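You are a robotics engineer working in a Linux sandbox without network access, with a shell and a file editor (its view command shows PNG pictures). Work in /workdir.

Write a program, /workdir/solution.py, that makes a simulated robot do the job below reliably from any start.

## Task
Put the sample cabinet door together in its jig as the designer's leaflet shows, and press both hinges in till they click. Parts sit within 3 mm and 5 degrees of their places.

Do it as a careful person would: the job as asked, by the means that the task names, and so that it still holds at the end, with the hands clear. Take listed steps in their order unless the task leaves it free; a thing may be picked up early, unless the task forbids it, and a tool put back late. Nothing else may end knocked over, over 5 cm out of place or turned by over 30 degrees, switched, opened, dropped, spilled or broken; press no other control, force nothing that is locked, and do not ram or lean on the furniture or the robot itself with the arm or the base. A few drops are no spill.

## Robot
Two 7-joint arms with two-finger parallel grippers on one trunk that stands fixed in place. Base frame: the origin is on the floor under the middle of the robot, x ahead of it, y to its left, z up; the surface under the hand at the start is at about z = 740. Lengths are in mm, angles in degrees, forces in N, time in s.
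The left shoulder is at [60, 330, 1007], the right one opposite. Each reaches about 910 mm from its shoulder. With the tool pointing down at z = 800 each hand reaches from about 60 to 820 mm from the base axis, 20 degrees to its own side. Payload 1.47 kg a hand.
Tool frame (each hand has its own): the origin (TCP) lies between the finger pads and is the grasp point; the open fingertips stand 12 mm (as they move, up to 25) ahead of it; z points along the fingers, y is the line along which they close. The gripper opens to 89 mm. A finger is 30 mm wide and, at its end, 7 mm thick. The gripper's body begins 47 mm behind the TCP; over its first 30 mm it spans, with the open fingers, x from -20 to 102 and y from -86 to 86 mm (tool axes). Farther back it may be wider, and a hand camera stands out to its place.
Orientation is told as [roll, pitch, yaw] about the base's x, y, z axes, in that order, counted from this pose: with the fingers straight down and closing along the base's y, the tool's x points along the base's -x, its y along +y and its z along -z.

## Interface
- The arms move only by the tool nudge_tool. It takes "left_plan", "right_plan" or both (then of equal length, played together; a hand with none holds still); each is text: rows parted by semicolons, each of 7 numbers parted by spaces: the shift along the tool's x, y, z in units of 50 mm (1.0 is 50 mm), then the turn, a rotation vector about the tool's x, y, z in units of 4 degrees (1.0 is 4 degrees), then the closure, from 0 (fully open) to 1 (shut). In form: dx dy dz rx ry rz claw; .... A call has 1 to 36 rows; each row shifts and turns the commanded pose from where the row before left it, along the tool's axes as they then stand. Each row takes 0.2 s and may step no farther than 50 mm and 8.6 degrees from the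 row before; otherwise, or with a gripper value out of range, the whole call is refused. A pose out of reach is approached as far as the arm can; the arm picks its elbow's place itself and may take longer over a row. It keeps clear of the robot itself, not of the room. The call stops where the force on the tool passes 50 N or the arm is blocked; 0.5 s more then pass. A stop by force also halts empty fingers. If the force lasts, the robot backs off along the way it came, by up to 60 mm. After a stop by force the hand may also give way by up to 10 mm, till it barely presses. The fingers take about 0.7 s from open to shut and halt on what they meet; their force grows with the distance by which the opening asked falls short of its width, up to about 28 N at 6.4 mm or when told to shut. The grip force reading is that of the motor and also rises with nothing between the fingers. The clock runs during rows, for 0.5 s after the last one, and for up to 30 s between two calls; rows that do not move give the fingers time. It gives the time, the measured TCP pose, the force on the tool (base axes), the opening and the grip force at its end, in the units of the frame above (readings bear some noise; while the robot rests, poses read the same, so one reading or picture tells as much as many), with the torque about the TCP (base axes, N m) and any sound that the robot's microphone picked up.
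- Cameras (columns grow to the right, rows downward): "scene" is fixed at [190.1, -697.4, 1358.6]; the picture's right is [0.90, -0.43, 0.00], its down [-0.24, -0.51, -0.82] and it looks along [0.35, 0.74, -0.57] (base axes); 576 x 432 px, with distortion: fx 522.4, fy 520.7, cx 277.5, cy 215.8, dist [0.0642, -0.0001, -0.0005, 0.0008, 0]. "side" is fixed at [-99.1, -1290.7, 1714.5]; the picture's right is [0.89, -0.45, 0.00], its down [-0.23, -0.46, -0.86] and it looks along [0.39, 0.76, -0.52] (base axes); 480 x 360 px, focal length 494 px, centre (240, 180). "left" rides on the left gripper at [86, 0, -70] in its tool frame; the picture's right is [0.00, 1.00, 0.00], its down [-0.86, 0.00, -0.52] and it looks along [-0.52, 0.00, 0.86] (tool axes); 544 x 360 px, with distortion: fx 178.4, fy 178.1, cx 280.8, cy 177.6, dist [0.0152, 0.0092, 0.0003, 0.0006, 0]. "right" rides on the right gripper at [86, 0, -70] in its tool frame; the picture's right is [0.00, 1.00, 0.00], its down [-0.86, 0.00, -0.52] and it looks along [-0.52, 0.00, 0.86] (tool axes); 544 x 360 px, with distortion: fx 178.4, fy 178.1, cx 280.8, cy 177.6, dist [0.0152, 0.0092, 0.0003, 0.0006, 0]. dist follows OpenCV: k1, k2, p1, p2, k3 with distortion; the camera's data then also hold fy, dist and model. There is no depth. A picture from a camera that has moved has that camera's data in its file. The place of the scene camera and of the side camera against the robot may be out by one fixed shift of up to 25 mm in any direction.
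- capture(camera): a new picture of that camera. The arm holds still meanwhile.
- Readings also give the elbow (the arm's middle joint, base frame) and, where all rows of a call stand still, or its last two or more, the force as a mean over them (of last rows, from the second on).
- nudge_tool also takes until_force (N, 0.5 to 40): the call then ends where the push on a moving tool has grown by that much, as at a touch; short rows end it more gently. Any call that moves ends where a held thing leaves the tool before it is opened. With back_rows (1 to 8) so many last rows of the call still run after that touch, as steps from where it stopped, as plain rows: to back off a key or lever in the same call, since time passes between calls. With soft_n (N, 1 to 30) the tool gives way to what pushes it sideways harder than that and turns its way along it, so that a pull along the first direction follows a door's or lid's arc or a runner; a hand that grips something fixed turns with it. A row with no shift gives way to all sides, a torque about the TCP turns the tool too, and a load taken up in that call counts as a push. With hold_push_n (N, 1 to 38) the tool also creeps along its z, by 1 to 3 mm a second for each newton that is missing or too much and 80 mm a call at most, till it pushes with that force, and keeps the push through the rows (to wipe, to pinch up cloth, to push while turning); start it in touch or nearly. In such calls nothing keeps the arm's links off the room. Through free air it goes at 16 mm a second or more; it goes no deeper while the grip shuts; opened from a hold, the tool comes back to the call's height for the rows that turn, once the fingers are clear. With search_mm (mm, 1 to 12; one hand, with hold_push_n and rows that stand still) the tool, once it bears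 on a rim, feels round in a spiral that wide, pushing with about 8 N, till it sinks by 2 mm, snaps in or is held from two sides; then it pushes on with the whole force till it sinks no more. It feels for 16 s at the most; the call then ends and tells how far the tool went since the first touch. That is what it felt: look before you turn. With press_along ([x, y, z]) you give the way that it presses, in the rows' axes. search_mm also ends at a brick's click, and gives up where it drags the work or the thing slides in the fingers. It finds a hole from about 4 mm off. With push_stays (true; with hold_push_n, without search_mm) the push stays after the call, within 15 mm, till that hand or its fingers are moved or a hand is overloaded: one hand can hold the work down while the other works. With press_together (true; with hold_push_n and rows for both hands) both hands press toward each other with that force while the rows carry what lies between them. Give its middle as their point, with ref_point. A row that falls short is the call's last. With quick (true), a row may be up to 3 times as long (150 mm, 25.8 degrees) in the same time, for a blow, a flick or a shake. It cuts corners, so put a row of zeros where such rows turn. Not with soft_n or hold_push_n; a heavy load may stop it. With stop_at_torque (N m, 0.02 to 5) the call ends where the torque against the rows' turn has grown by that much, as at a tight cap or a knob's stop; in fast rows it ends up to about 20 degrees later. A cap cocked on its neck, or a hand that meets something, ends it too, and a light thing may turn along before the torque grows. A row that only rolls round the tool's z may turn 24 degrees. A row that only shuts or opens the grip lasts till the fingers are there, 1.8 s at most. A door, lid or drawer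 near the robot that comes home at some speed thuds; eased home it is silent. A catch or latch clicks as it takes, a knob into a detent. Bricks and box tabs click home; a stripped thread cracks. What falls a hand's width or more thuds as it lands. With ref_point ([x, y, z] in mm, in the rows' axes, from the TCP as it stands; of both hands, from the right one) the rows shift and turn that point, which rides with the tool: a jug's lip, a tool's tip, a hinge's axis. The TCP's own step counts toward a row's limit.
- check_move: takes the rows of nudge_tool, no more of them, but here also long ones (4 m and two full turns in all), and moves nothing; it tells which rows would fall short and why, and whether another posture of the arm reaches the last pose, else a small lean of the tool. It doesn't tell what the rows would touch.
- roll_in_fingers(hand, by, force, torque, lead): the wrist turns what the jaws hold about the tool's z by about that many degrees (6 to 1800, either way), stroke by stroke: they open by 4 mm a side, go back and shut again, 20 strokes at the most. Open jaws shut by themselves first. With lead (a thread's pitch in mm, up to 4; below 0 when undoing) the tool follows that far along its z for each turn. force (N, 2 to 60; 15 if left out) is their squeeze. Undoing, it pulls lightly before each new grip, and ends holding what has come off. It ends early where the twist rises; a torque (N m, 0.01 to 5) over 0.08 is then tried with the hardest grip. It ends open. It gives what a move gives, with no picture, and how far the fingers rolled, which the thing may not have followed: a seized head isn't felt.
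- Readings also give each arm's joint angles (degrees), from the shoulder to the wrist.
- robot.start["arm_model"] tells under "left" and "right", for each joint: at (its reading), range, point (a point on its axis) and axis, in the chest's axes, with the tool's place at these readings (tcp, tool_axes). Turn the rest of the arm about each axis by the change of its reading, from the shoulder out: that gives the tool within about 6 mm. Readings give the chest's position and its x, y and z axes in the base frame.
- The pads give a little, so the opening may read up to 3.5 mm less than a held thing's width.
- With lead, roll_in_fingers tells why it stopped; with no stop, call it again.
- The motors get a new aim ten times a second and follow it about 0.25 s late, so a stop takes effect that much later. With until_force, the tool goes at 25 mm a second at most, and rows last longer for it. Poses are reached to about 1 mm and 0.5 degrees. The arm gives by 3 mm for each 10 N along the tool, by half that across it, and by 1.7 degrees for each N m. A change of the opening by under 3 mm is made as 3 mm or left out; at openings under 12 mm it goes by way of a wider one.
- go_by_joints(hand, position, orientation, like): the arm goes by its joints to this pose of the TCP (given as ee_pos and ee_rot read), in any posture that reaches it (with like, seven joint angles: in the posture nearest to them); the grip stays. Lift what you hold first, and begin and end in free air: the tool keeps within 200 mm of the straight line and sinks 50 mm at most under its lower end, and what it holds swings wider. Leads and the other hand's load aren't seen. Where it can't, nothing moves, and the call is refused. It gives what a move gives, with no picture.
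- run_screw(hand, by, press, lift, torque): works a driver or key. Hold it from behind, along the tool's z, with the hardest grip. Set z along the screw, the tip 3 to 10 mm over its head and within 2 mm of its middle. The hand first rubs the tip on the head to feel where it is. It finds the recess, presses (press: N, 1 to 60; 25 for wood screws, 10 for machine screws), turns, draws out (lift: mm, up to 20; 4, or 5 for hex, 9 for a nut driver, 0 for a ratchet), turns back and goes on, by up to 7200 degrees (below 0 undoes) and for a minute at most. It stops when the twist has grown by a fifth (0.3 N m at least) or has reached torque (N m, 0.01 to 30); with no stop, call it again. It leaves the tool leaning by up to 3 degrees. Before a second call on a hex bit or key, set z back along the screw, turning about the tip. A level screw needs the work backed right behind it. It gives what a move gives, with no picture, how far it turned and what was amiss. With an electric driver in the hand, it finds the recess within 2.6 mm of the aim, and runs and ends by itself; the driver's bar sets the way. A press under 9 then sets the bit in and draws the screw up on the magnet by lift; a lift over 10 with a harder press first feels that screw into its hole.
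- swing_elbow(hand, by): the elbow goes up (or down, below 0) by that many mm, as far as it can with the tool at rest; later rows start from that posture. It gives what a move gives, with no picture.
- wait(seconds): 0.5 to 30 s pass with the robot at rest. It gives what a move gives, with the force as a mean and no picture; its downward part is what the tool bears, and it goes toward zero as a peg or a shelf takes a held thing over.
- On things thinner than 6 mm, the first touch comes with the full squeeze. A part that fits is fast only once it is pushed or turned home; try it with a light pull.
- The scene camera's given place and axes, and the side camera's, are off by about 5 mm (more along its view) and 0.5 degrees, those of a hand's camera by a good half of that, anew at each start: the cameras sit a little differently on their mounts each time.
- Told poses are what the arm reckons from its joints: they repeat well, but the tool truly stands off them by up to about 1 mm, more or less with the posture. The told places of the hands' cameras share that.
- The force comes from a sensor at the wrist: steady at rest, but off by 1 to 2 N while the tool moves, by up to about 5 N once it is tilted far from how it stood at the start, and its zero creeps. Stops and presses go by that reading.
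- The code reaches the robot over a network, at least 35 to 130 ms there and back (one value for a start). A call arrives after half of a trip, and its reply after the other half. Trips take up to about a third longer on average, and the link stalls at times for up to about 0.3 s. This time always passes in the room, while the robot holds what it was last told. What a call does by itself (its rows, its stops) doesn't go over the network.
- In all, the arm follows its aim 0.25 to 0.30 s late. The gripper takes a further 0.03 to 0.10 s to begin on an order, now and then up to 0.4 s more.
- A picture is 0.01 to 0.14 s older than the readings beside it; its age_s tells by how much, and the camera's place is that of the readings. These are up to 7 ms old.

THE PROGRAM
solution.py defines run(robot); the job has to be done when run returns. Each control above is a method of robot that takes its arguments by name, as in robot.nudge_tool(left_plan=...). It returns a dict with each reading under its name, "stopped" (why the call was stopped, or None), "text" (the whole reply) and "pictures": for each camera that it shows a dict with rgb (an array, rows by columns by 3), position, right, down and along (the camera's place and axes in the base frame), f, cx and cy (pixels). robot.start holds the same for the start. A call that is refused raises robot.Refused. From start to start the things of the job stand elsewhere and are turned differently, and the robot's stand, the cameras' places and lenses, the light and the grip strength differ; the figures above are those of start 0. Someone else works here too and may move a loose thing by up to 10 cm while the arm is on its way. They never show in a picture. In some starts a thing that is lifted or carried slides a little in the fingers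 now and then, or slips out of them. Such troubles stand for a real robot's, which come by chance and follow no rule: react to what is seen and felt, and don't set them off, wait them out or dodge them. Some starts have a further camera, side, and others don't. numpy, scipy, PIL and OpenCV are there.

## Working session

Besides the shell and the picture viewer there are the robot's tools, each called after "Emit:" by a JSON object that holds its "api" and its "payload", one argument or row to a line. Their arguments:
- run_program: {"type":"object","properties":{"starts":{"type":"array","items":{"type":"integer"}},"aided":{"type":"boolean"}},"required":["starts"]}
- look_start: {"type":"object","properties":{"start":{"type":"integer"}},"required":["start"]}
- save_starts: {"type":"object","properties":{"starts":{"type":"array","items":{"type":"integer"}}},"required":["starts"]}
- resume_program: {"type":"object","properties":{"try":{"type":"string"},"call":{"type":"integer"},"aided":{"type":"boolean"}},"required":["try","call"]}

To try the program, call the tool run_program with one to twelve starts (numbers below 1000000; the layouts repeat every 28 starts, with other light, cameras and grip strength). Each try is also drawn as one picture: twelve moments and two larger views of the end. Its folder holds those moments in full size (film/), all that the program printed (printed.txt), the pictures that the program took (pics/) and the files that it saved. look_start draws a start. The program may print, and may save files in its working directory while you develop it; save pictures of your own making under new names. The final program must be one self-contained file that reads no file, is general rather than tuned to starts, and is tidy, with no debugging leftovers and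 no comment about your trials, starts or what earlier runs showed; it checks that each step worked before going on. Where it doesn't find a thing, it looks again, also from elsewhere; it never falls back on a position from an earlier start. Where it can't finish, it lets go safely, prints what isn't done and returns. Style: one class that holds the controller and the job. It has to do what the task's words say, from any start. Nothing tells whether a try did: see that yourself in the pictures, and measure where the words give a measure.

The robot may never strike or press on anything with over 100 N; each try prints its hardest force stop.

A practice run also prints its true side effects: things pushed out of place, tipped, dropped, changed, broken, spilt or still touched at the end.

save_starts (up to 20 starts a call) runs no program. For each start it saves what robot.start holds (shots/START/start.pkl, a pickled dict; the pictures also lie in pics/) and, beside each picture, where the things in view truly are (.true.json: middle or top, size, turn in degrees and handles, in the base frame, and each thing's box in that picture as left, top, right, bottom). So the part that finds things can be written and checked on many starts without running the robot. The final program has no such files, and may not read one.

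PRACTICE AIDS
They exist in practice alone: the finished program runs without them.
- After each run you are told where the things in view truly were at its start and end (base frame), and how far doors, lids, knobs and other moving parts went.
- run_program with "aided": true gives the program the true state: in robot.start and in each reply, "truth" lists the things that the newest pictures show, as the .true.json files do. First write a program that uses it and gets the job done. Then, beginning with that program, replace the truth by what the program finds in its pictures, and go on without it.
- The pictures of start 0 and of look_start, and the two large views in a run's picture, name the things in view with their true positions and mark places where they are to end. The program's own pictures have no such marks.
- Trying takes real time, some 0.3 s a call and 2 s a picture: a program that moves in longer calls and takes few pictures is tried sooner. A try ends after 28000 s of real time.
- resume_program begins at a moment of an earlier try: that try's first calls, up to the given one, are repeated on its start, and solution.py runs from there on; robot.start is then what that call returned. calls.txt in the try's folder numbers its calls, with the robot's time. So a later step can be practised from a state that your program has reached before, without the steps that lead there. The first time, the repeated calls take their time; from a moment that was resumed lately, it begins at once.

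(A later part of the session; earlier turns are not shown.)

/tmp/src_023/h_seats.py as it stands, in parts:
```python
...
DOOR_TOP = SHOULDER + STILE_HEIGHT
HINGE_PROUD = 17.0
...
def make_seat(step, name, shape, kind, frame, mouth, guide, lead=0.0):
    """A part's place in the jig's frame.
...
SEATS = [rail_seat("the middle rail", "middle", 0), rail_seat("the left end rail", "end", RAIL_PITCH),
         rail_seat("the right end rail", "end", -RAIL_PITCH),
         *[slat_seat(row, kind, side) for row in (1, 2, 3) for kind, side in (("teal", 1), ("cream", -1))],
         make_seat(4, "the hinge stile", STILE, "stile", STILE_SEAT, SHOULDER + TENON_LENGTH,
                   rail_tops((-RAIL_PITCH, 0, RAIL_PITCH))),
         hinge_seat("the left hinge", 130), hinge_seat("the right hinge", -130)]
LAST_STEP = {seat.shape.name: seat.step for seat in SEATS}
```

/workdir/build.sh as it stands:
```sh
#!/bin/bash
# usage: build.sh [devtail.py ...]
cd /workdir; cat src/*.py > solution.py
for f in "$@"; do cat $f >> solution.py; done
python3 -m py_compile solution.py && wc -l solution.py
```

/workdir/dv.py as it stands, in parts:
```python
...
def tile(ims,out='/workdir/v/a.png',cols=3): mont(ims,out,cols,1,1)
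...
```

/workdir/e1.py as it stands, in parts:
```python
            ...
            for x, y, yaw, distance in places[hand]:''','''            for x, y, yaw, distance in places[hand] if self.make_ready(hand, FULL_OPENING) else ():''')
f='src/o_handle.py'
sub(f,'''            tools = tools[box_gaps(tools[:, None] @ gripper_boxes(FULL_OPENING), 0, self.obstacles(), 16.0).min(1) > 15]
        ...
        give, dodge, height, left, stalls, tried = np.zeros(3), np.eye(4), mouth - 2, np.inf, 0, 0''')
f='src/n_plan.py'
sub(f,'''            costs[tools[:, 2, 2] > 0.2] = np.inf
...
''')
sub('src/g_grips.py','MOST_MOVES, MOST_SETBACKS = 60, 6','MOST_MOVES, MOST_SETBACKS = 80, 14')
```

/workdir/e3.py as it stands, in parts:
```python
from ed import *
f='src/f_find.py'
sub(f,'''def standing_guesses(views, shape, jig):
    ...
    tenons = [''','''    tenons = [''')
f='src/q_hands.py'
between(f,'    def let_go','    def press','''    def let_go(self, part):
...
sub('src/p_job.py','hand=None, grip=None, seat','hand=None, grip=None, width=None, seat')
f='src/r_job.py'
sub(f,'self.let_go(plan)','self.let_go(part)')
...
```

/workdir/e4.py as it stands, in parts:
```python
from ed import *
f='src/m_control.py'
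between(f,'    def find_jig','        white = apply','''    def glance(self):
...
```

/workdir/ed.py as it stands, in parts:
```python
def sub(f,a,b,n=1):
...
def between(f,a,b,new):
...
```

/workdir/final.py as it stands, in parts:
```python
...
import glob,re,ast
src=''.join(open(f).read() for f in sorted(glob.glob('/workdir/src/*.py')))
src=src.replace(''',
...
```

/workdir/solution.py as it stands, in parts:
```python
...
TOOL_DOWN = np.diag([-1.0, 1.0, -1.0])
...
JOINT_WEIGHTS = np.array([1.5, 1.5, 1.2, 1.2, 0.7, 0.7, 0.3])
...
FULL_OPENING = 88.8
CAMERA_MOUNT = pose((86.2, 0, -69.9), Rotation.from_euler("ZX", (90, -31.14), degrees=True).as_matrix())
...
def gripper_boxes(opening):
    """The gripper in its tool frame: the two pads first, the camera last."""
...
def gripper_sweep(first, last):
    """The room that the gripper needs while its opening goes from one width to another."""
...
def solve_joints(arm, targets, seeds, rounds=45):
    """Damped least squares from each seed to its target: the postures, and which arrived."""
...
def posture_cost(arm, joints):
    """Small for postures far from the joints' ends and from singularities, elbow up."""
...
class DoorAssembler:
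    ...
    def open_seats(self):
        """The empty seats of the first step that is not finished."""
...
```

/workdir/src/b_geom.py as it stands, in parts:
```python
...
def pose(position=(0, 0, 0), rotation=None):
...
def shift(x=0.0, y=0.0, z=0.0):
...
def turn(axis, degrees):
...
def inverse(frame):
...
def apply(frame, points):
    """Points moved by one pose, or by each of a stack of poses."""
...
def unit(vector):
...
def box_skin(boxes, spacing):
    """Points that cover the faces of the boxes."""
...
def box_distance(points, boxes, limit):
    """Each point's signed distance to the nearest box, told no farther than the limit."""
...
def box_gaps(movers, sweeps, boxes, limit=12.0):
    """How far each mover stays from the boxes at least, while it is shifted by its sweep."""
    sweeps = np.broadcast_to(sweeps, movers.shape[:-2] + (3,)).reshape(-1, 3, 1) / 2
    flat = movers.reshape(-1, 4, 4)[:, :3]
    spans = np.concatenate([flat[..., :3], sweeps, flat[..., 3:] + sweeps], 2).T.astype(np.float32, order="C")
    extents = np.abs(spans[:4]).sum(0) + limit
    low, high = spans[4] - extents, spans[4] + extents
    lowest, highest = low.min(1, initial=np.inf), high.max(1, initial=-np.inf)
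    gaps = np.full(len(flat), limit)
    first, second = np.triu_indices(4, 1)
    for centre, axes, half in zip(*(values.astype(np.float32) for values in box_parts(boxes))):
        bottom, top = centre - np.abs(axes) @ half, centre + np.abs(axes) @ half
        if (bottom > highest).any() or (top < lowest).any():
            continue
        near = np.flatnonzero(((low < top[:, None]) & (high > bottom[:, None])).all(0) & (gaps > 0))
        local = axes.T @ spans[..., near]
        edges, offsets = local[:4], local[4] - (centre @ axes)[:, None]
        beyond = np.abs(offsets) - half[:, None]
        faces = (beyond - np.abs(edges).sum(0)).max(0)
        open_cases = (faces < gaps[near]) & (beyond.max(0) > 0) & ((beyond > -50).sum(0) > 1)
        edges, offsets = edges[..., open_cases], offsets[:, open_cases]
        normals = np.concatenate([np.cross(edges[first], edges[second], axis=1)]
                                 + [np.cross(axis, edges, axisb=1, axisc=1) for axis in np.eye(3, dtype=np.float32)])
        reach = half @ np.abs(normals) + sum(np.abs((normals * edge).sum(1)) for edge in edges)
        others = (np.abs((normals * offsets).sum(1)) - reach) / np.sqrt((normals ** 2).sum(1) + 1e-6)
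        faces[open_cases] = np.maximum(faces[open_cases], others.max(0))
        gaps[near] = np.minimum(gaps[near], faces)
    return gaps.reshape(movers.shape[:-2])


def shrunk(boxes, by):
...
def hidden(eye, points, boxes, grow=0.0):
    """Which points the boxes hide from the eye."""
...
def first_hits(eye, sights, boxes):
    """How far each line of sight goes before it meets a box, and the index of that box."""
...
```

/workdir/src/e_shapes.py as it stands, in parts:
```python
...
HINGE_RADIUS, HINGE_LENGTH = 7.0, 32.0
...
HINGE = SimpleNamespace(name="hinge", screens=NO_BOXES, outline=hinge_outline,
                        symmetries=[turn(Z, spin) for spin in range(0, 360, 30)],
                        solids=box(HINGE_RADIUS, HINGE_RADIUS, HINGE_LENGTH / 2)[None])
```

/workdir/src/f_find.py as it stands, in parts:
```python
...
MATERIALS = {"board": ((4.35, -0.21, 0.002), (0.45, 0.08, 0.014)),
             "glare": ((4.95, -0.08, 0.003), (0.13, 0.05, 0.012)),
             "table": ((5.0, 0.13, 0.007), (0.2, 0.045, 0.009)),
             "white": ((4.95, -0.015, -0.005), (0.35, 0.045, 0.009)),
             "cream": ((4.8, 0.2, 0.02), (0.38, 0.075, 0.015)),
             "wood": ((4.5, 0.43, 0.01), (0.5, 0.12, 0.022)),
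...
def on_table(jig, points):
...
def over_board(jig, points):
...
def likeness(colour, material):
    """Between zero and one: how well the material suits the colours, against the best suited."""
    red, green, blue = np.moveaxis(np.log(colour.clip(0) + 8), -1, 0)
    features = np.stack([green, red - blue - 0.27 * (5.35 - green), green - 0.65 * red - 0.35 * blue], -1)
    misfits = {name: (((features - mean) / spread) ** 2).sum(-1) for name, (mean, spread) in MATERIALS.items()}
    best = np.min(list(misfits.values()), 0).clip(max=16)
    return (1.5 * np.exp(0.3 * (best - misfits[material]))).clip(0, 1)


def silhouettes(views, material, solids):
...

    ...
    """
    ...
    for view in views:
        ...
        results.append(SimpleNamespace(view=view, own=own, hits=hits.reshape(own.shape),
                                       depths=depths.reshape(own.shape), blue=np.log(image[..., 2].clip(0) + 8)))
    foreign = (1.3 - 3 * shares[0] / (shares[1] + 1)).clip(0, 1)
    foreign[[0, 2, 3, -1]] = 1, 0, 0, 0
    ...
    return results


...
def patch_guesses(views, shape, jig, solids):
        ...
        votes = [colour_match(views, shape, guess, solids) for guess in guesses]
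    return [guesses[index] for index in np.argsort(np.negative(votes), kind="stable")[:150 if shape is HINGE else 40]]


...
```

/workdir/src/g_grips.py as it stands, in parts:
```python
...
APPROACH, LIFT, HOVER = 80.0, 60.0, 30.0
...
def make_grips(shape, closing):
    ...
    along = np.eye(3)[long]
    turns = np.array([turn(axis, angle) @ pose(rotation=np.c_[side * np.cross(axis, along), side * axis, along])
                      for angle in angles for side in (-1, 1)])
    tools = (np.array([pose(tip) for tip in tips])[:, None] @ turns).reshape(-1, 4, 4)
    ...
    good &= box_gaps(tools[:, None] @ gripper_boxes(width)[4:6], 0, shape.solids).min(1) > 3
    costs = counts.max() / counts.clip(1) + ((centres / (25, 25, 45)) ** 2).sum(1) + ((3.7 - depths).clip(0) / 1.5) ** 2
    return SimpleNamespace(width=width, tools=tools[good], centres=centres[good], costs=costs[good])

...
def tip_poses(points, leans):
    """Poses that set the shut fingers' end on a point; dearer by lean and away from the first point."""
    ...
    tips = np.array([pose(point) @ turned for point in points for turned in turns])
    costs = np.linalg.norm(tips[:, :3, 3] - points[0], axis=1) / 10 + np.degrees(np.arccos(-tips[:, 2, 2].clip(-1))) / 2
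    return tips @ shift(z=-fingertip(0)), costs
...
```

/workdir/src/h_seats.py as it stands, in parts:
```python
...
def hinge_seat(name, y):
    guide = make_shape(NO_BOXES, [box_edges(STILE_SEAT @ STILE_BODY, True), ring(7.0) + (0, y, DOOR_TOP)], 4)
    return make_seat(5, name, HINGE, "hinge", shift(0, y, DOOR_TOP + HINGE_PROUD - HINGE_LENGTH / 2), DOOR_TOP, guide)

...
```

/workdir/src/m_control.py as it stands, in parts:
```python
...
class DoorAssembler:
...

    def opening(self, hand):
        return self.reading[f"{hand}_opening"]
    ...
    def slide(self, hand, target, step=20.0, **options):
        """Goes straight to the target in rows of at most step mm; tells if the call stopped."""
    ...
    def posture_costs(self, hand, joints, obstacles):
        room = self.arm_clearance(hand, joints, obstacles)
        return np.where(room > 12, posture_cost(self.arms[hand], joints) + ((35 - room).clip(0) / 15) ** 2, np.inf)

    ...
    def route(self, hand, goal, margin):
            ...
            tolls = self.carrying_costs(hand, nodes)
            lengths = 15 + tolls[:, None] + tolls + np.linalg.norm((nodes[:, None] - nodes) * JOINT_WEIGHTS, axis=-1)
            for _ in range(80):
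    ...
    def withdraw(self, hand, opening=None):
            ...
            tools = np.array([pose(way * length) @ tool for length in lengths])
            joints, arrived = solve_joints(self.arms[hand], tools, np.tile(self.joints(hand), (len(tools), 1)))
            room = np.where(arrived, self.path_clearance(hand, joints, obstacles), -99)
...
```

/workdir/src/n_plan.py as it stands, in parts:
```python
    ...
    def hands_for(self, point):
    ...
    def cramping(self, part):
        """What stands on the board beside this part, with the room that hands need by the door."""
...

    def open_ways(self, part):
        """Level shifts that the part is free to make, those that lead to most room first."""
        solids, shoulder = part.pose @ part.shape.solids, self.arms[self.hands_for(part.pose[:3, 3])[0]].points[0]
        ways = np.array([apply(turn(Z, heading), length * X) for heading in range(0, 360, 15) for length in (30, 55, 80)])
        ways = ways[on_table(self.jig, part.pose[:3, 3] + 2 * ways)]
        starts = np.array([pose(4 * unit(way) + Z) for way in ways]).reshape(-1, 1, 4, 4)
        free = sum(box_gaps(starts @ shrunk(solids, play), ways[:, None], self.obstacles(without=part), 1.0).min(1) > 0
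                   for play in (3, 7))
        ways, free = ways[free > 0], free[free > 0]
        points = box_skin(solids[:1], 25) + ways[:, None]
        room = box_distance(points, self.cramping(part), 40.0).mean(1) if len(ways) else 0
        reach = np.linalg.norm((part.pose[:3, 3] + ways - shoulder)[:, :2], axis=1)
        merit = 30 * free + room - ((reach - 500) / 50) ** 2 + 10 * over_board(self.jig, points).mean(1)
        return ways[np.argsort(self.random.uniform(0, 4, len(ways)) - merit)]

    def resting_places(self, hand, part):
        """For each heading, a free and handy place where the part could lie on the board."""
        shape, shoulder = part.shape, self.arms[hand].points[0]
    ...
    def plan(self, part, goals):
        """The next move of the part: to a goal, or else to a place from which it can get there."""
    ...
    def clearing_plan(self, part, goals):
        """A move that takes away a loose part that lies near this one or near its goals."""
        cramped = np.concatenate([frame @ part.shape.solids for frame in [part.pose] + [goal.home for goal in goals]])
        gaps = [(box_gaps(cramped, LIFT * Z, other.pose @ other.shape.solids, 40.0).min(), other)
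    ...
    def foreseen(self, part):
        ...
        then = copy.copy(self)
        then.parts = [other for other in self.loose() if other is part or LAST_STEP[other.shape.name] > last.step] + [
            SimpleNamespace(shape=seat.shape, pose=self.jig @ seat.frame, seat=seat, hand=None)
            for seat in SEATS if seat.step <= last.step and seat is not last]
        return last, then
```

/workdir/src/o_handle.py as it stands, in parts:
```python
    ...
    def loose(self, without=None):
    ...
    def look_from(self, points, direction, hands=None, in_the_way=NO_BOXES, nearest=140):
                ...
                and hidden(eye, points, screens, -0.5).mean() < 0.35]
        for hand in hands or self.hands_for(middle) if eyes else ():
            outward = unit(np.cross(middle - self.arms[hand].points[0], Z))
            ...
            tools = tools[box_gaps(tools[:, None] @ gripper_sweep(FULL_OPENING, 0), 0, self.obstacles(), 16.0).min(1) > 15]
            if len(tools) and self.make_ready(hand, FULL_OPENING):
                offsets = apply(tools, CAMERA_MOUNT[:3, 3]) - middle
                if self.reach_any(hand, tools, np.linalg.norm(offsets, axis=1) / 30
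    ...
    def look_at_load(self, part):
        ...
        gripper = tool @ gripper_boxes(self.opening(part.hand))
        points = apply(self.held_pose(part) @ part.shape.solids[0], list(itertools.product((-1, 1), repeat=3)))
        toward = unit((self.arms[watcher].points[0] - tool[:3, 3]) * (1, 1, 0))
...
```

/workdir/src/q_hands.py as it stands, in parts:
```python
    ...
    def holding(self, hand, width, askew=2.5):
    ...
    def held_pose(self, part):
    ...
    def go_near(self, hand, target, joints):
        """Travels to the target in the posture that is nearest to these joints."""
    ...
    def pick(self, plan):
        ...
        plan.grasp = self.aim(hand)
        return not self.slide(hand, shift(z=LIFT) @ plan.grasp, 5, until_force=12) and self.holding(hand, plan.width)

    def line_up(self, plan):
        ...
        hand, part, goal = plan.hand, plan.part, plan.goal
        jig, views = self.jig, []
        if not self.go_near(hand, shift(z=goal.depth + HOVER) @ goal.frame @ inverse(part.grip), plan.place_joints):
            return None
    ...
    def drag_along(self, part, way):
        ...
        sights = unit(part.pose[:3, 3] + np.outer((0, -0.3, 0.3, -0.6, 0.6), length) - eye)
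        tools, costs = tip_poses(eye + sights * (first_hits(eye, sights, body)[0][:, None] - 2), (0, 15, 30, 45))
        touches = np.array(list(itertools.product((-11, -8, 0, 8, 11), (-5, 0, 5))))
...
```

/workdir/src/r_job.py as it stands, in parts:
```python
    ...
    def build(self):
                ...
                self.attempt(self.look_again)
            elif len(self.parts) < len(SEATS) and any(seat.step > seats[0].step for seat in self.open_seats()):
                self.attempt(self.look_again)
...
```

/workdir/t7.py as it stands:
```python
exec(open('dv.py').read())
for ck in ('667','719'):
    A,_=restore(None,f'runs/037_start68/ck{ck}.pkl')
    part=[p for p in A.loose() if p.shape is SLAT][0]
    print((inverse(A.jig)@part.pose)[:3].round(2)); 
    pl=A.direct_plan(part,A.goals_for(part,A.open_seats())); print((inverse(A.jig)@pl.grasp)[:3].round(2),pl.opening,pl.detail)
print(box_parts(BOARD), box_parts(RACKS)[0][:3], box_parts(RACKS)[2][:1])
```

```bash
cd /workdir && cat src/e_shapes.py
```

```text
# -------------------------------------------------------------------------------------- the kit

def make_shape(solids, edges, spacing, **details):
    """A thing's boxes, the main one first, and the points on its edges that pictures show."""
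    samples = edge_samples(np.concatenate(edges), spacing)
    return SimpleNamespace(**{"solids": np.array(solids), "screens": np.array(solids),
                              "outline": lambda eye: samples, **details})


def ring(radius, corners=16):
    angles = np.linspace(0, 2 * np.pi, corners + 1)
    points = radius / np.cos(np.pi / corners) * np.c_[np.cos(angles), np.sin(angles), 0 * angles]
    return np.stack([points[:-1], points[1:]], 1)


NO_BOXES = np.zeros((0, 4, 4))
TABLE_HEIGHT, BOARD_THICKNESS, STILE_HEIGHT = 740.0, 9.0, 45.0
BOARD = box((-170, 190), 390, (-BOARD_THICKNESS, 0))
JIG_BLOCKS = np.array(
    [shift(x, y) @ box(14.5, 20, (0, 24)) for x in (-25.5, 25.5) for y in (-120, 80)]
    + [shift(0, y) @ box(30, 5.5, (0, 16)) for y in (-206.5, 206.5)]
    + [shift(x, -272) @ box(16, 25, (0, 20)) for x in (-105, -5, 95)]
    + [shift(x, -352) @ box(14, 14, (0, 8)) for x in (-80, 0)])
RACK_PLACES = np.array([shift(x, 310, 20) for x in range(-130, 141, 54)])
RACKS = np.array([place @ box((4.4 * side, 13 * side), 40, (-20, -8))
                  for place in RACK_PLACES for side in (-1, 1)])
KNOB = box((-41, -11), (135, 165), (7, 37))
KNOB_STILE_BODY = box(11, 200, (0, STILE_HEIGHT))
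KNOB_STILE = make_shape([KNOB_STILE_BODY], [
    box_edges(KNOB_STILE_BODY, True), box_edges(box(4.5, 191.5, (0, STILE_HEIGHT)), True)], 5)
JIG = make_shape([KNOB_STILE_BODY, KNOB, *JIG_BLOCKS], [
    box_edges(solid, True) for solid in (KNOB_STILE_BODY, BOARD, *JIG_BLOCKS)], 6)
ROOM = np.array([
    BOARD, box((-247, 450), 500, (-700, -BOARD_THICKNESS)), box(1500, (505, 700), 1500),
    box((455, 700), 1500, 1500), box((-135, 700), (-1200, -508), (-700, 170)),
    box((-40, 700), (-1200, -570), (170, 300))])
TRUNK = np.array([box((-200, 175), 460, (600, 742)), box((-120, -10), 50, (742, 1800))])
LEAFLET_SHEET = turn(Y, 31) @ box((0, 4), 210, (0, 310))
LEAFLET = make_shape([LEAFLET_SHEET, box((100, 190), 210, (0, 160))], [
    apply(LEAFLET_SHEET, [(-1, -1, 1), (-1, -1, -1), (-1, -1, -1), (-1, 1, -1), (-1, 1, -1),
                          (-1, 1, 1)]).reshape(-1, 2, 3)], 8, screens=NO_BOXES)

# A part's own frame is the jig's frame moved to the part's middle, as the part sits in the door.
RAIL_PITCH, RAIL_LENGTH, TENON_LENGTH, GROOVE_DEPTH = 177.5, 107.0, 18.0, 8.0
RAIL_BODY = box(11, 22.5, RAIL_LENGTH / 2)
TENONS = np.array([shift(z=end * 62.5) @ box(4, 13.5, TENON_LENGTH / 2) for end in (-1, 1)])
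TENON_EDGES = np.array(
    [((x, y, end * 55), (x, y, end * 69)) for x in (-4, 4) for y in (-13.5, 13.5) for end in (-1, 1)]
    + [((x, -11, end * 71.5), (x, 11, end * 71.5)) for x in (-1.5, 1.5) for end in (-1, 1)])
RAIL = make_shape([RAIL_BODY, *TENONS], [box_edges(RAIL_BODY), TENON_EDGES], 5, name="rail",
                  symmetries=[np.eye(4), turn(Y, 180)],
                  screens=np.array([RAIL_BODY, *(TENONS @ box(1, 1, 0.72))]))
SLAT_BODY = box(4, 73, 20)
SLAT = make_shape([SLAT_BODY], [box_edges(SLAT_BODY)], 4, name="slat",
                  symmetries=[np.eye(4)] + [turn(axis, 180) for axis in (X, Y, Z)])
SLAT_ENDS = make_shape([SLAT_BODY], [[edge for edge in box_edges(SLAT_BODY) if edge[0, 1] == edge[1, 1]]], 3)
STILE_BODY = box(11, 200, STILE_HEIGHT / 2)
HOLE_PLACES = np.array([(0, y, STILE_HEIGHT / 2) for y in (-130, 130)])
HOLE_EDGES = np.concatenate([ring(7.0) + place for place in HOLE_PLACES])
HOLES = make_shape([STILE_BODY], [HOLE_EDGES], 3)
STILE = make_shape([STILE_BODY], [box_edges(STILE_BODY), HOLE_EDGES], 6, name="hinge stile",
                   symmetries=[np.eye(4), turn(Z, 180)])
HINGE_RADIUS, HINGE_LENGTH = 7.0, 32.0


def hinge_outline(eye):
    """The rim of the barrel as seen from the eye: its two sides and the arcs at its ends."""
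    facing = np.arctan2(eye[1], eye[0])
    side = np.arccos(HINGE_RADIUS / max(np.hypot(*eye[:2]), HINGE_RADIUS))
    points, tangents = [], []
    for angle in (facing - side, facing + side):
        for z in np.arange(-13, 14, 2.0):
            points.append((HINGE_RADIUS * np.cos(angle), HINGE_RADIUS * np.sin(angle), z))
            tangents.append(Z)
    for z in (-15.0, 15.0):
        away = np.pi * (np.sign(z) * eye[2] > 15)
        for angle in facing + away + np.linspace(-1, 1, 7):
            points.append((HINGE_RADIUS * np.cos(angle), HINGE_RADIUS * np.sin(angle), z))
            tangents.append((-np.sin(angle), np.cos(angle), 0))
    return np.array(points), np.array(tangents)


HINGE = SimpleNamespace(name="hinge", screens=NO_BOXES, outline=hinge_outline,
                        symmetries=[turn(Z, spin) for spin in range(0, 360, 30)],
                        solids=box(HINGE_RADIUS, HINGE_RADIUS, HINGE_LENGTH / 2)[None])
```

```bash
cd /workdir && cat > /tmp/e.py <<'E'
import sys,re,glob; sys.path.insert(0,'/workdir')
from ed import *
between('src/e_shapes.py','KNOB_STILE = make_shape','JIG = make_shape','')
for f in glob.glob('src/*.py'):
    s=open(f).read()
    s=s.replace('KNOB_STILE_BODY','KNOB_STILE')
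    s=s.replace('self.arms[self.hands_for(part.pose[:3, 3])[0]].points[0]','self.shoulder(self.hands_for(part.pose[:3, 3])[0])')
    s=re.sub(r'self\.arms\[(\w+)\]\.points\[0\]',r'self.shoulder(\1)',s)
    open(f,'w').write(s)
sub('src/m_control.py','''    def opening(self, hand):''','''    def shoulder(self, hand):
        return self.arms[hand].points[0]

    def opening(self, hand):''')
sub('src/b_geom.py','''+ [np.cross(axis, edges, axisb=1, axisc=1) for axis in np.eye(3, dtype=np.float32)])''','''+ [np.cross(axis, edges, axisb=1, axisc=1) for axis in np.float32([X, Y, Z])])''')
sub('src/f_find.py','''    misfits = {name: (((features - mean) / spread) ** 2).sum(-1) for name, (mean, spread) in MATERIALS.items()}''','''    misfits = {name: (((features - mean) / spread) ** 2).sum(-1)
               for name, (mean, spread) in MATERIALS.items()}''')
sub('src/f_find.py','''depths=depths.reshape(own.shape), blue=np.log(image[..., 2].clip(0) + 8)))''','''depths=depths.reshape(own.shape),
                                       blue=np.log(image[..., 2].clip(0) + 8)))''')
sub('src/f_find.py','''    return [guesses[index] for index in np.argsort(np.negative(votes), kind="stable")[:150 if shape is HINGE else 40]]''','''    order = np.argsort(np.negative(votes), kind="stable")
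    return [guesses[index] for index in order[:150 if shape is HINGE else 40]]''')
sub('src/g_grips.py','''    turns = np.array([turn(axis, angle) @ pose(rotation=np.c_[side * np.cross(axis, along), side * axis, along])
                      for angle in angles for side in (-1, 1)])''','''    sides = [pose(rotation=np.c_[side * np.cross(axis, along), side * axis, along]) for side in (-1, 1)]
    turns = np.array([turn(axis, angle) @ side for angle in angles for side in sides])''')
sub('src/g_grips.py','''    costs = counts.max() / counts.clip(1) + ((centres / (25, 25, 45)) ** 2).sum(1) + ((3.7 - depths).clip(0) / 1.5) ** 2''','''    costs = (counts.max() / counts.clip(1) + ((centres / (25, 25, 45)) ** 2).sum(1)
             + ((3.7 - depths).clip(0) / 1.5) ** 2)''')
sub('src/g_grips.py','''    costs = np.linalg.norm(tips[:, :3, 3] - points[0], axis=1) / 10 + np.degrees(np.arccos(-tips[:, 2, 2].clip(-1))) / 2''','''    costs = (np.linalg.norm(tips[:, :3, 3] - points[0], axis=1) / 10
             + np.degrees(np.arccos(-tips[:, 2, 2].clip(-1))) / 2)''')
sub('src/h_seats.py','''    return make_seat(5, name, HINGE, "hinge", shift(0, y, DOOR_TOP + HINGE_PROUD - HINGE_LENGTH / 2), DOOR_TOP, guide)''','''    frame = shift(0, y, DOOR_TOP + HINGE_PROUD - HINGE_LENGTH / 2)
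    return make_seat(5, name, HINGE, "hinge", frame, DOOR_TOP, guide)''')
sub('src/m_control.py','''        return np.where(room > 12, posture_cost(self.arms[hand], joints) + ((35 - room).clip(0) / 15) ** 2, np.inf)''','''        costs = posture_cost(self.arms[hand], joints) + ((35 - room).clip(0) / 15) ** 2
        return np.where(room > 12, costs, np.inf)''')
sub('src/m_control.py','''            lengths = 15 + tolls[:, None] + tolls + np.linalg.norm((nodes[:, None] - nodes) * JOINT_WEIGHTS, axis=-1)''','''            lengths = np.linalg.norm((nodes[:, None] - nodes) * JOINT_WEIGHTS, axis=-1)
            lengths += 15 + tolls[:, None] + tolls''')
sub('src/m_control.py','''            joints, arrived = solve_joints(self.arms[hand], tools, np.tile(self.joints(hand), (len(tools), 1)))''','''            seeds = np.tile(self.joints(hand), (len(tools), 1))
            joints, arrived = solve_joints(self.arms[hand], tools, seeds)''')
between('src/n_plan.py','    def open_ways(','    def resting_places(','''    def open_ways(self, part):
        """Level shifts that the part is free to make, those that lead to most room first."""
        solids, middle = part.pose @ part.shape.solids, part.pose[:3, 3]
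        ways = np.array([apply(turn(Z, heading), length * X)
                         for heading in range(0, 360, 15) for length in (30, 55, 80)])
        ways, obstacles = ways[on_table(self.jig, middle + 2 * ways)], self.obstacles(without=part)
        starts = np.array([pose(4 * unit(way) + Z) for way in ways]).reshape(-1, 1, 4, 4)
        free = sum(box_gaps(starts @ shrunk(solids, play), ways[:, None], obstacles, 1.0).min(1) > 0
                   for play in (3, 7))
        ways, free = ways[free > 0], free[free > 0]
        points = box_skin(solids[:1], 25) + ways[:, None]
        room = box_distance(points, self.cramping(part), 40.0).mean(1) if len(ways) else 0
        reach = np.linalg.norm((middle + ways - self.shoulder(self.hands_for(middle)[0]))[:, :2], axis=1)
        merit = 30 * free + room - ((reach - 500) / 50) ** 2 + 10 * over_board(self.jig, points).mean(1)
        return ways[np.argsort(self.random.uniform(0, 4, len(ways)) - merit)]

''')
sub('src/n_plan.py','''        cramped = np.concatenate([frame @ part.shape.solids for frame in [part.pose] + [goal.home for goal in goals]])''','''        frames = [part.pose] + [goal.home for goal in goals]
        cramped = np.concatenate([frame @ part.shape.solids for frame in frames])''')
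sub('src/n_plan.py','''        then.parts = [other for other in self.loose() if other is part or LAST_STEP[other.shape.name] > last.step] + [
            SimpleNamespace(shape=seat.shape, pose=self.jig @ seat.frame, seat=seat, hand=None)
            for seat in SEATS if seat.step <= last.step and seat is not last]''','''        then.parts = [other for other in self.loose()
                      if other is part or LAST_STEP[other.shape.name] > last.step]
        then.parts += [SimpleNamespace(shape=seat.shape, pose=self.jig @ seat.frame, seat=seat, hand=None)
                       for seat in SEATS if seat.step <= last.step and seat is not last]''')
between('src/o_handle.py','        for hand in hands or self.hands_for(middle) if eyes','            if len(tools) and self.make_ready','''        lens, gripper = CAMERA_MOUNT[:3, 3], gripper_boxes(FULL_OPENING)[:-2]
        for hand in hands or self.hands_for(middle) if eyes else ():
            outward = unit(np.cross(middle - self.shoulder(hand), Z))
            turns = [turn(outward, lean) @ turn(Z, yaw) @ pose(rotation=TOOL_DOWN) @ pose(-lens)
                     for lean in (0, 20, 40) for yaw in range(0, 360, 30)]
            tools = np.array([pose(eye) @ lean for eye in eyes for lean in turns])
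            local = apply(inverse(tools), points).reshape(-1, 3)
            flat = apply(inverse(CAMERA_MOUNT), local)
            shown = (np.abs(flat[:, :2]) < flat[:, 2:] * (1.2, 0.85)).all(1) & ~hidden(lens, local, gripper, 2)
            tools = tools[shown.reshape(len(tools), -1).all(1)]
            room = box_gaps(tools[:, None] @ gripper_sweep(FULL_OPENING, 0), 0, self.obstacles(), 16.0)
            tools = tools[room.min(1) > 15]
''')
sub('src/o_handle.py','offsets = apply(tools, CAMERA_MOUNT[:3, 3]) - middle','offsets = apply(tools, lens) - middle')
sub('src/o_handle.py','''        points = apply(self.held_pose(part) @ part.shape.solids[0], list(itertools.product((-1, 1), repeat=3)))''','''        body = self.held_pose(part) @ part.shape.solids[0]
        points = apply(body, list(itertools.product((-1, 1), repeat=3)))''')
sub('src/q_hands.py','''        return not self.slide(hand, shift(z=LIFT) @ plan.grasp, 5, until_force=12) and self.holding(hand, plan.width)''','''        caught = self.slide(hand, shift(z=LIFT) @ plan.grasp, 5, until_force=12)
        return not caught and self.holding(hand, plan.width)''')
sub('src/q_hands.py','''        jig, views = self.jig, []
        if not self.go_near(hand, shift(z=goal.depth + HOVER) @ goal.frame @ inverse(part.grip), plan.place_joints):''','''        jig, views, over = self.jig, [], shift(z=goal.depth + HOVER) @ goal.frame
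        if not self.go_near(hand, over @ inverse(part.grip), plan.place_joints):''')
sub('src/q_hands.py','''        tools, costs = tip_poses(eye + sights * (first_hits(eye, sights, body)[0][:, None] - 2), (0, 15, 30, 45))''','''        tops = eye + sights * (first_hits(eye, sights, body)[0][:, None] - 2)
        tools, costs = tip_poses(tops, (0, 15, 30, 45))''')
sub('src/r_job.py','''            elif len(self.parts) < len(SEATS) and any(seat.step > seats[0].step for seat in self.open_seats()):''','''            elif len(self.parts) < len(SEATS) and any(new.step > seats[0].step for new in self.open_seats()):''')
E
python3 /tmp/e.py; python3 final.py; awk 'length>110{print FNR": "$0}' solution.py; python3 -c "
import time; t=time.time(); import solution; print(time.time()-t)"; python3 t7.py | tail -3
```

```text
LEFT 523 def make_shape(solids, edges, spacing, **details):
LEFT 527 "outline": lambda eye: samples, **details})
2473 lines; over 120: [] over 110: 2
133:                                  + [np.cross(axis, edges, axisb=1, axisc=1) for axis in np.float32([X, Y, Z])])
1892:             shown = (np.abs(flat[:, :2]) < flat[:, 2:] * (1.2, 0.85)).all(1) & ~hidden(lens, local, gripper, 2)
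1.9382991790771484
       [0., 0., 1.]]), array([180. , 390. ,   4.5])) [[-138.7  310.     6. ]
 [-121.3  310.     6. ]
 [ -84.7  310.     6. ]] [[ 4.3 40.   6. ]]
```

Emit:
{"api": "run_program", "payload": {
  "starts": [101,102,103,105],
  "aided": false
}}

```text
start 101: the program ran to its end; ended at 908 s after 552 calls; force stops 0; side effects: none; picture: runs/039_start101/film.png
truly, at the start (base frame, mm): end rail middle [512.0, -323.0, 760.0], turned 101.0 degrees; middle rail middle [757.0, -102.0, 768.0], turned 140.0 degrees; end rail middle [786.0, -326.0, 760.0], turned 102.0 degrees; beadboard slat middle [535.0, 330.0, 769.0], turned -90.0 degrees; beadboard slat middle [643.0, 330.0, 769.0], turned -90.0 degrees; beadboard slat middle [805.0, 330.0, 769.0], turned -90.0 degrees; beadboard slat middle [589.0, 330.0, 769.0], turned -90.0 degrees; beadboard slat middle [697.0, 330.0, 769.0], turned -90.0 degrees; beadboard slat middle [751.0, 330.0, 769.0], turned -90.0 degrees; hinge stile middle [545.0, 20.0, 771.0], turned -89.0 degrees; barrel hinge middle [757.0, -140.0, 756.0], turned -14.0 degrees; barrel hinge middle [589.0, -285.0, 756.0], turned 179.0 degrees; knob stile middle [650.0, 20.0, 771.0], turned -90.0 degrees; door kit board middle [675.0, 20.0, 756.0], turned -90.0 degrees
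truly, at the end (base frame, mm): end rail middle [665.0, -157.0, 847.0], turned 90.0 degrees; middle rail middle [665.0, 20.0, 847.0], turned 90.0 degrees; end rail middle [665.0, 198.0, 847.0], turned -90.0 degrees; beadboard slat middle [665.0, 110.0, 806.0], turned -90.0 degrees; beadboard slat middle [665.0, 109.0, 846.0], turned -90.0 degrees; beadboard slat middle [665.0, 109.0, 886.0], turned -90.0 degrees; beadboard slat middle [665.0, -69.0, 806.0], turned 90.0 degrees; beadboard slat middle [665.0, -68.0, 886.0], turned -90.0 degrees; beadboard slat middle [665.0, -70.0, 846.0], turned 90.0 degrees; hinge stile middle [665.0, 20.0, 923.0], turned -90.0 degrees; barrel hinge middle [665.0, -110.0, 947.0], turned 169.0 degrees; barrel hinge middle [665.0, 150.0, 947.0], turned -171.0 degrees
The door is assembled.

start 102: the program ran to its end; ended at 1145 s after 657 calls; force stops 0; side effects: none; picture: runs/039_start102/film.png
truly, at the start (base frame, mm): end rail middle [435.0, -175.0, 795.0], turned -96.0 degrees; middle rail middle [571.0, -221.0, 760.0], turned 163.0 degrees; end rail middle [666.0, -413.0, 756.0], turned -148.0 degrees; beadboard slat middle [385.0, 330.0, 769.0], turned -90.0 degrees; beadboard slat middle [493.0, 330.0, 769.0], turned -90.0 degrees; beadboard slat middle [655.0, 330.0, 769.0], turned -90.0 degrees; beadboard slat middle [439.0, 330.0, 769.0], turned -90.0 degrees; beadboard slat middle [547.0, 330.0, 769.0], turned -90.0 degrees; beadboard slat middle [601.0, 330.0, 769.0], turned -90.0 degrees; hinge stile middle [395.0, 20.0, 771.0], turned -89.0 degrees; barrel hinge middle [475.0, -263.0, 756.0], turned -164.0 degrees; barrel hinge middle [610.0, -397.0, 747.0], turned 140.0 degrees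; knob stile middle [500.0, 20.0, 771.0], turned -90.0 degrees; door kit board middle [525.0, 20.0, 756.0], turned -90.0 degrees
truly, at the end (base frame, mm): end rail middle [516.0, 197.0, 847.0], turned -90.0 degrees; middle rail middle [516.0, 19.0, 847.0], turned 90.0 degrees; end rail middle [515.0, -158.0, 847.0], turned 90.0 degrees; beadboard slat middle [515.0, 108.0, 886.0], turned -90.0 degrees; beadboard slat middle [515.0, 107.0, 806.0], turned -90.0 degrees; beadboard slat middle [515.0, 108.0, 846.0], turned -90.0 degrees; beadboard slat middle [515.0, -70.0, 886.0], turned -90.0 degrees; beadboard slat middle [515.0, -69.0, 846.0], turned -90.0 degrees; beadboard slat middle [515.0, -70.0, 806.0], turned -90.0 degrees; hinge stile middle [516.0, 20.0, 923.0], turned -90.0 degrees; barrel hinge middle [516.0, 150.0, 947.0], turned -164.0 degrees; barrel hinge middle [515.0, -110.0, 947.0], turned 125.0 degrees; drink can ring pull middle [553.0, -623.0, 1024.0], turned to -0.0 degrees (shut 0.0, open 100.0)
truly, parts that move: drink can ring pull turns from 0 (shut) to 100 (open) degrees: -0 at the start, -0 to -0 on the way, -0 at the end
The door is assembled.

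start 103: the program ran to its end; ended at 1489 s after 871 calls; force stops 0; side effects: none; picture: runs/039_start103/film.png
truly, at the start (base frame, mm): end rail middle [733.0, -352.0, 760.0], turned -99.0 degrees; middle rail middle [506.0, -365.0, 760.0], turned -87.0 degrees; end rail middle [601.0, -242.0, 769.0], turned -176.0 degrees; beadboard slat middle [535.0, 330.0, 769.0], turned -90.0 degrees; beadboard slat middle [643.0, 330.0, 769.0], turned -90.0 degrees; beadboard slat middle [805.0, 330.0, 769.0], turned -90.0 degrees; beadboard slat middle [589.0, 330.0, 769.0], turned -90.0 degrees; beadboard slat middle [697.0, 330.0, 769.0], turned -90.0 degrees; beadboard slat middle [751.0, 330.0, 769.0], turned -90.0 degrees; hinge stile middle [538.0, 44.0, 771.0], turned -100.0 degrees; barrel hinge middle [745.0, -30.0, 756.0], turned 50.0 degrees; barrel hinge middle [813.0, -212.0, 756.0], turned 141.0 degrees; knob stile middle [650.0, 20.0, 771.0], turned -90.0 degrees; door kit board middle [675.0, 20.0, 756.0], turned -90.0 degrees
truly, at the end (base frame, mm): end rail middle [667.0, 197.0, 847.0], turned -90.0 degrees; middle rail middle [666.0, 19.0, 847.0], turned -90.0 degrees; end rail middle [666.0, -158.0, 847.0], turned 90.0 degrees; beadboard slat middle [667.0, 108.0, 886.0], turned 90.0 degrees; beadboard slat middle [666.0, 109.0, 806.0], turned -90.0 degrees; beadboard slat middle [666.0, 107.0, 846.0], turned -90.0 degrees; beadboard slat middle [666.0, -71.0, 806.0], turned 90.0 degrees; beadboard slat middle [666.0, -70.0, 886.0], turned -90.0 degrees; beadboard slat middle [666.0, -70.0, 846.0], turned 90.0 degrees; hinge stile middle [666.0, 19.0, 923.0], turned -90.0 degrees; barrel hinge middle [666.0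, -111.0, 947.0], turned 155.0 degrees; barrel hinge middle [667.0, 149.0, 947.0], turned -67.0 degrees
truly, parts that move: drink can ring pull turns from 0 (shut) to 100 (open) degrees: -0 at the start, -0 to -0 on the way, -0 at the end
The door is assembled.

start 105: the program ran to its end; ended at 1467 s after 815 calls; force stops 0; side effects: none; picture: runs/039_start105/film.png
truly, at the start (base frame, mm): end rail middle [805.0, -200.0, 760.0], turned 2.0 degrees; middle rail middle [687.0, -337.0, 757.0], turned -111.0 degrees; end rail middle [515.0, -185.0, 780.0], turned -19.0 degrees; beadboard slat middle [485.0, 380.0, 769.0], turned -90.0 degrees; beadboard slat middle [593.0, 380.0, 769.0], turned -90.0 degrees; beadboard slat middle [755.0, 380.0, 769.0], turned -90.0 degrees; beadboard slat middle [539.0, 380.0, 769.0], turned -90.0 degrees; beadboard slat middle [647.0, 380.0, 769.0], turned -90.0 degrees; beadboard slat middle [701.0, 380.0, 769.0], turned -90.0 degrees; hinge stile middle [495.0, 70.0, 771.0], turned -89.0 degrees; barrel hinge middle [554.0, -28.0, 756.0], turned -15.0 degrees; barrel hinge middle [788.0, -35.0, 756.0], turned 82.0 degrees; knob stile middle [600.0, 70.0, 771.0], turned -90.0 degrees; door kit board middle [625.0, 70.0, 756.0], turned -90.0 degrees
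truly, at the end (base frame, mm): end rail middle [571.0, 252.0, 847.0], turned -95.0 degrees; middle rail middle [555.0, 75.0, 847.0], turned 85.0 degrees; end rail middle [540.0, -102.0, 847.0], turned 85.0 degrees; beadboard slat middle [563.0, 164.0, 846.0], turned -95.0 degrees; beadboard slat middle [563.0, 165.0, 806.0], turned -95.0 degrees; beadboard slat middle [563.0, 165.0, 886.0], turned -95.0 degrees; beadboard slat middle [548.0, -13.0, 806.0], turned -95.0 degrees; beadboard slat middle [548.0, -13.0, 846.0], turned -95.0 degrees; beadboard slat middle [548.0, -12.0, 886.0], turned 85.0 degrees; hinge stile middle [556.0, 76.0, 923.0], turned -95.0 degrees; barrel hinge middle [544.0, -54.0, 947.0], turned 126.0 degrees; barrel hinge middle [567.0, 205.0, 947.0], turned -149.0 degrees
truly, parts that move: drink can ring pull turns from 0 (shut) to 100 (open) degrees: -0 at the start, -0 to -0 on the way, -0 at the end
The door is assembled.
```

View /workdir/runs/039_start105/film.png

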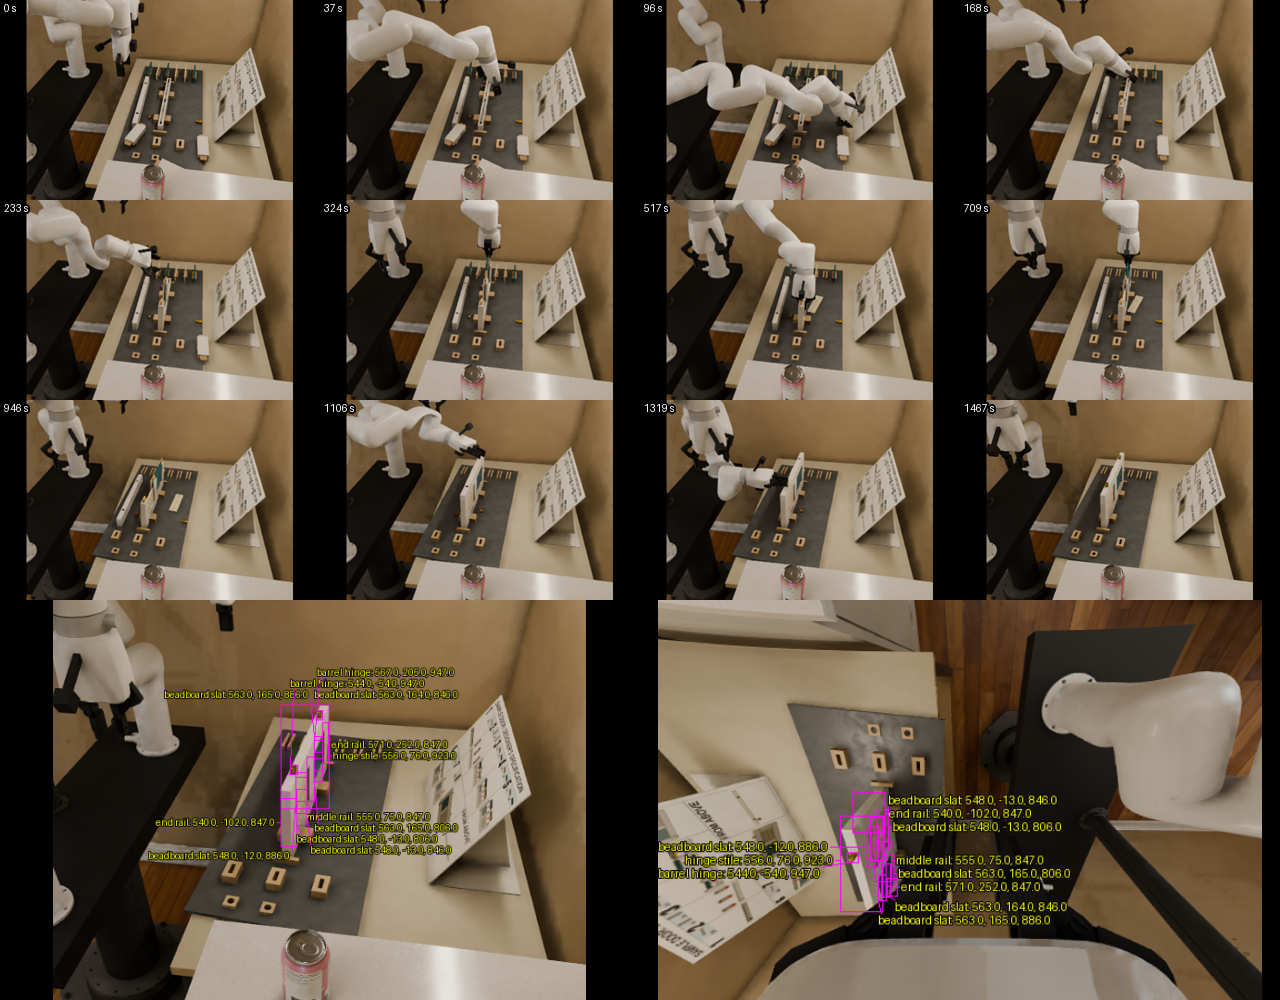

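```bash
cd /workdir; ls runs/039_start105 runs/039_start105/film; ls runs/039_start105/pics | wc -l; sed -n 1,5p runs/039_start105/calls.txt | cut -c1-250; grep -n -i "stop\|thud\|left the" runs/039_start105/calls.txt | cut -c1-200 | head -20
```

```text
runs/039_start105:
calls.txt
film
film.png
pics
printed.txt
solution.py

runs/039_start105/film:
00_0s.png
01_37s.png
02_96s.png
03_168s.png
04_233s.png
05_324s.png
06_517s.png
07_709s.png
08_946s.png
09_1106s.png
10_1319s.png
11_1467s.png
324
1 2.0 s go_by_joints
2 4.1 s nudge_tool
3 6.3 s go_by_joints
4 8.5 s go_by_joints
5 8.5 s capture
```

```bash
cd /workdir && awk '$2>700 && $2<960' runs/039_start105/calls.txt | awk '{printf "%s:%s:%s ", $1,int($2),substr($4,1,2)}'; echo; ls runs/039_start105/pics | grep png | tr '\n' ' ' | cut -c1-3000 | fold -w 200 | tail -9
```

```text
381:700:nu 382:703:nu 383:705:go 384:705:ca 385:707:nu 386:707:ca 387:709:nu 388:712:nu 389:713:nu 390:714:nu 391:716:nu 392:717:nu 393:718:nu 394:719:nu 395:720:nu 396:721:nu 397:722:nu 398:724:nu 399:725:ca 400:746:go 401:747:go 402:749:go 403:750:go 404:751:go 405:755:nu 406:758:nu 407:761:nu 408:765:nu 409:766:nu 410:768:go 411:771:go 412:771:ca 413:773:go 414:773:ca 415:774:go 416:776:go 417:776:ca 418:777:go 419:777:ca 420:780:go 421:780:ca 422:781:go 423:782:go 424:782:ca 425:784:go 426:785:go 427:785:ca 428:788:go 429:789:go 430:789:ca 431:791:nu 432:794:go 433:795:go 434:796:nu 435:799:go 436:800:go 437:800:ca 438:802:nu 439:804:go 440:806:go 441:806:ca 442:807:nu 443:809:go 444:810:go 445:810:ca 446:812:go 447:815:go 448:817:go 449:817:ca 450:848:nu 451:850:go 452:853:nu 453:854:nu 454:856:nu 455:857:nu 456:858:nu 457:859:nu 458:861:nu 459:865:nu 460:868:nu 461:871:nu 462:873:nu 463:876:go 464:879:go 465:879:ca 466:880:nu 467:882:go 468:882:ca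 469:884:go 470:885:go 471:885:ca 472:886:go 473:889:go 474:889:ca 475:891:go 476:895:go 477:897:go 478:897:ca 479:900:go 480:900:ca 481:902:go 482:902:ca 483:904:go 484:904:ca 485:906:go 486:906:ca 487:908:go 488:908:ca 489:910:go 490:911:go 491:911:ca 492:912:go 493:914:go 494:914:ca 495:946:go 496:947:nu 497:950:go 498:952:go 499:952:ca 500:955:nu 501:955:ca 502:958:nu 503:959:nu 
112_right.png 115_right.png 119_right.png 121_right.png 132_right.png 134_right.png 140_right.png 144_left.png 162_right.png 171_left.png 175_left.png 181_right.png 184_right.png 193_right.png 195_rig
ht.png 209_right.png 214_left.png 219_left.png 221_left.png 228_left.png 230_left.png 247_left.png 251_left.png 253_left.png 265_left.png 269_left.png 273_left.png 276_left.png 283_right.png 285_right
.png 288_right.png 290_right.png 292_right.png 295_right.png 299_right.png 303_right.png 309_left.png 311_left.png 318_left.png 320_left.png 344_left.png 364_left.png 366_left.png 372_left.png 374_lef
t.png 391_left.png 395_left.png 397_left.png 403_left.png 405_left.png 420_left.png 423_left.png 425_left.png 430_left.png 432_left.png 446_left.png 460_right.png 462_right.png 465_right.png 467_right
.png 469_right.png 472_right.png 475_right.png 479_right.png 486_left.png 490_left.png 494_left.png 498_left.png 515_left.png 518_left.png 521_left.png 524_left.png 529_right.png 531_right.png 533_rig
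ht.png 535_right.png 537_right.png 539_right.png 542_right.png 545_right.png 551_left.png 553_left.png 561_left.png 563_right.png 566_left.png 568_right.png 576_left.png 579_right.png 593_left.png 619
_left.png 622_left.png 628_left.png 630_left.png 642_left.png 648_right.png 650_right.png 667_right.png 671_right.png 674_right.png 676_right.png 678_right.png 681_right.png 684_right.png 687_right.pn
g 693_left.png 697_left.png 701_left.png 705_left.png 710_left.png 713_left.png 716_left.png 724_right.png 727_right.png 733_right.png 735_right.png 740_right.png 746_left.png 748_left.png 758_left.pn
g 760_left.png 767_right.png 780_left.png 804_left.png 806_left.png 815_left.png 817_left.png 822_left.png 828_right.png 830_right.png 839_right.png 842_left.png 845_right.png 854_right.png 
```

```bash
cd /workdir && cp solution.py v/final_039.py && ./build.sh dev/log.py
```

```text
2598 solution.py
```

Emit:
{"api": "run_program", "payload": {
  "starts": [105],
  "aided": true
}}

```text
start 105: the program ran to its end; ended at 1071 s after 674 calls; force stops 0; side effects: none; picture: runs/040_start105/film.png
truly, at the start (base frame, mm): end rail middle [805.0, -200.0, 760.0], turned 2.0 degrees; middle rail middle [687.0, -337.0, 757.0], turned -111.0 degrees; end rail middle [515.0, -185.0, 780.0], turned -19.0 degrees; beadboard slat middle [485.0, 380.0, 769.0], turned -90.0 degrees; beadboard slat middle [593.0, 380.0, 769.0], turned -90.0 degrees; beadboard slat middle [755.0, 380.0, 769.0], turned -90.0 degrees; beadboard slat middle [539.0, 380.0, 769.0], turned -90.0 degrees; beadboard slat middle [647.0, 380.0, 769.0], turned -90.0 degrees; beadboard slat middle [701.0, 380.0, 769.0], turned -90.0 degrees; hinge stile middle [495.0, 70.0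, 771.0], turned -89.0 degrees; barrel hinge middle [554.0, -28.0, 756.0], turned -15.0 degrees; barrel hinge middle [788.0, -35.0, 756.0], turned 82.0 degrees; knob stile middle [600.0, 70.0, 771.0], turned -90.0 degrees; door kit board middle [625.0, 70.0, 756.0], turned -90.0 degrees
truly, at the end (base frame, mm): end rail middle [616.0, 248.0, 847.0], turned -90.0 degrees; middle rail middle [615.0, 70.0, 847.0], turned 91.0 degrees; end rail middle [616.0, -108.0, 847.0], turned 90.0 degrees; beadboard slat middle [616.0, 160.0, 846.0], turned -90.0 degrees; beadboard slat middle [616.0, 159.0, 806.0], turned -90.0 degrees; beadboard slat middle [616.0, 159.0, 886.0], turned -90.0 degrees; beadboard slat middle [616.0, -19.0, 886.0], turned 90.0 degrees; beadboard slat middle [616.0, -18.0, 846.0], turned -90.0 degrees; beadboard slat middle [615.0, -17.0, 806.0], turned -90.0 degrees; hinge stile middle [616.0, 70.0, 923.0], turned -90.0 degrees; barrel hinge middle [616.0, -60.0, 947.0], turned 146.0 degrees; barrel hinge middle [616.0, 200.0, 947.0], turned 85.0 degrees
truly, parts that move: drink can ring pull turns from 0 (shut) to 100 (open) degrees: -0 at the start, -0 to -0 on the way, -0 at the end
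The door is assembled.
```

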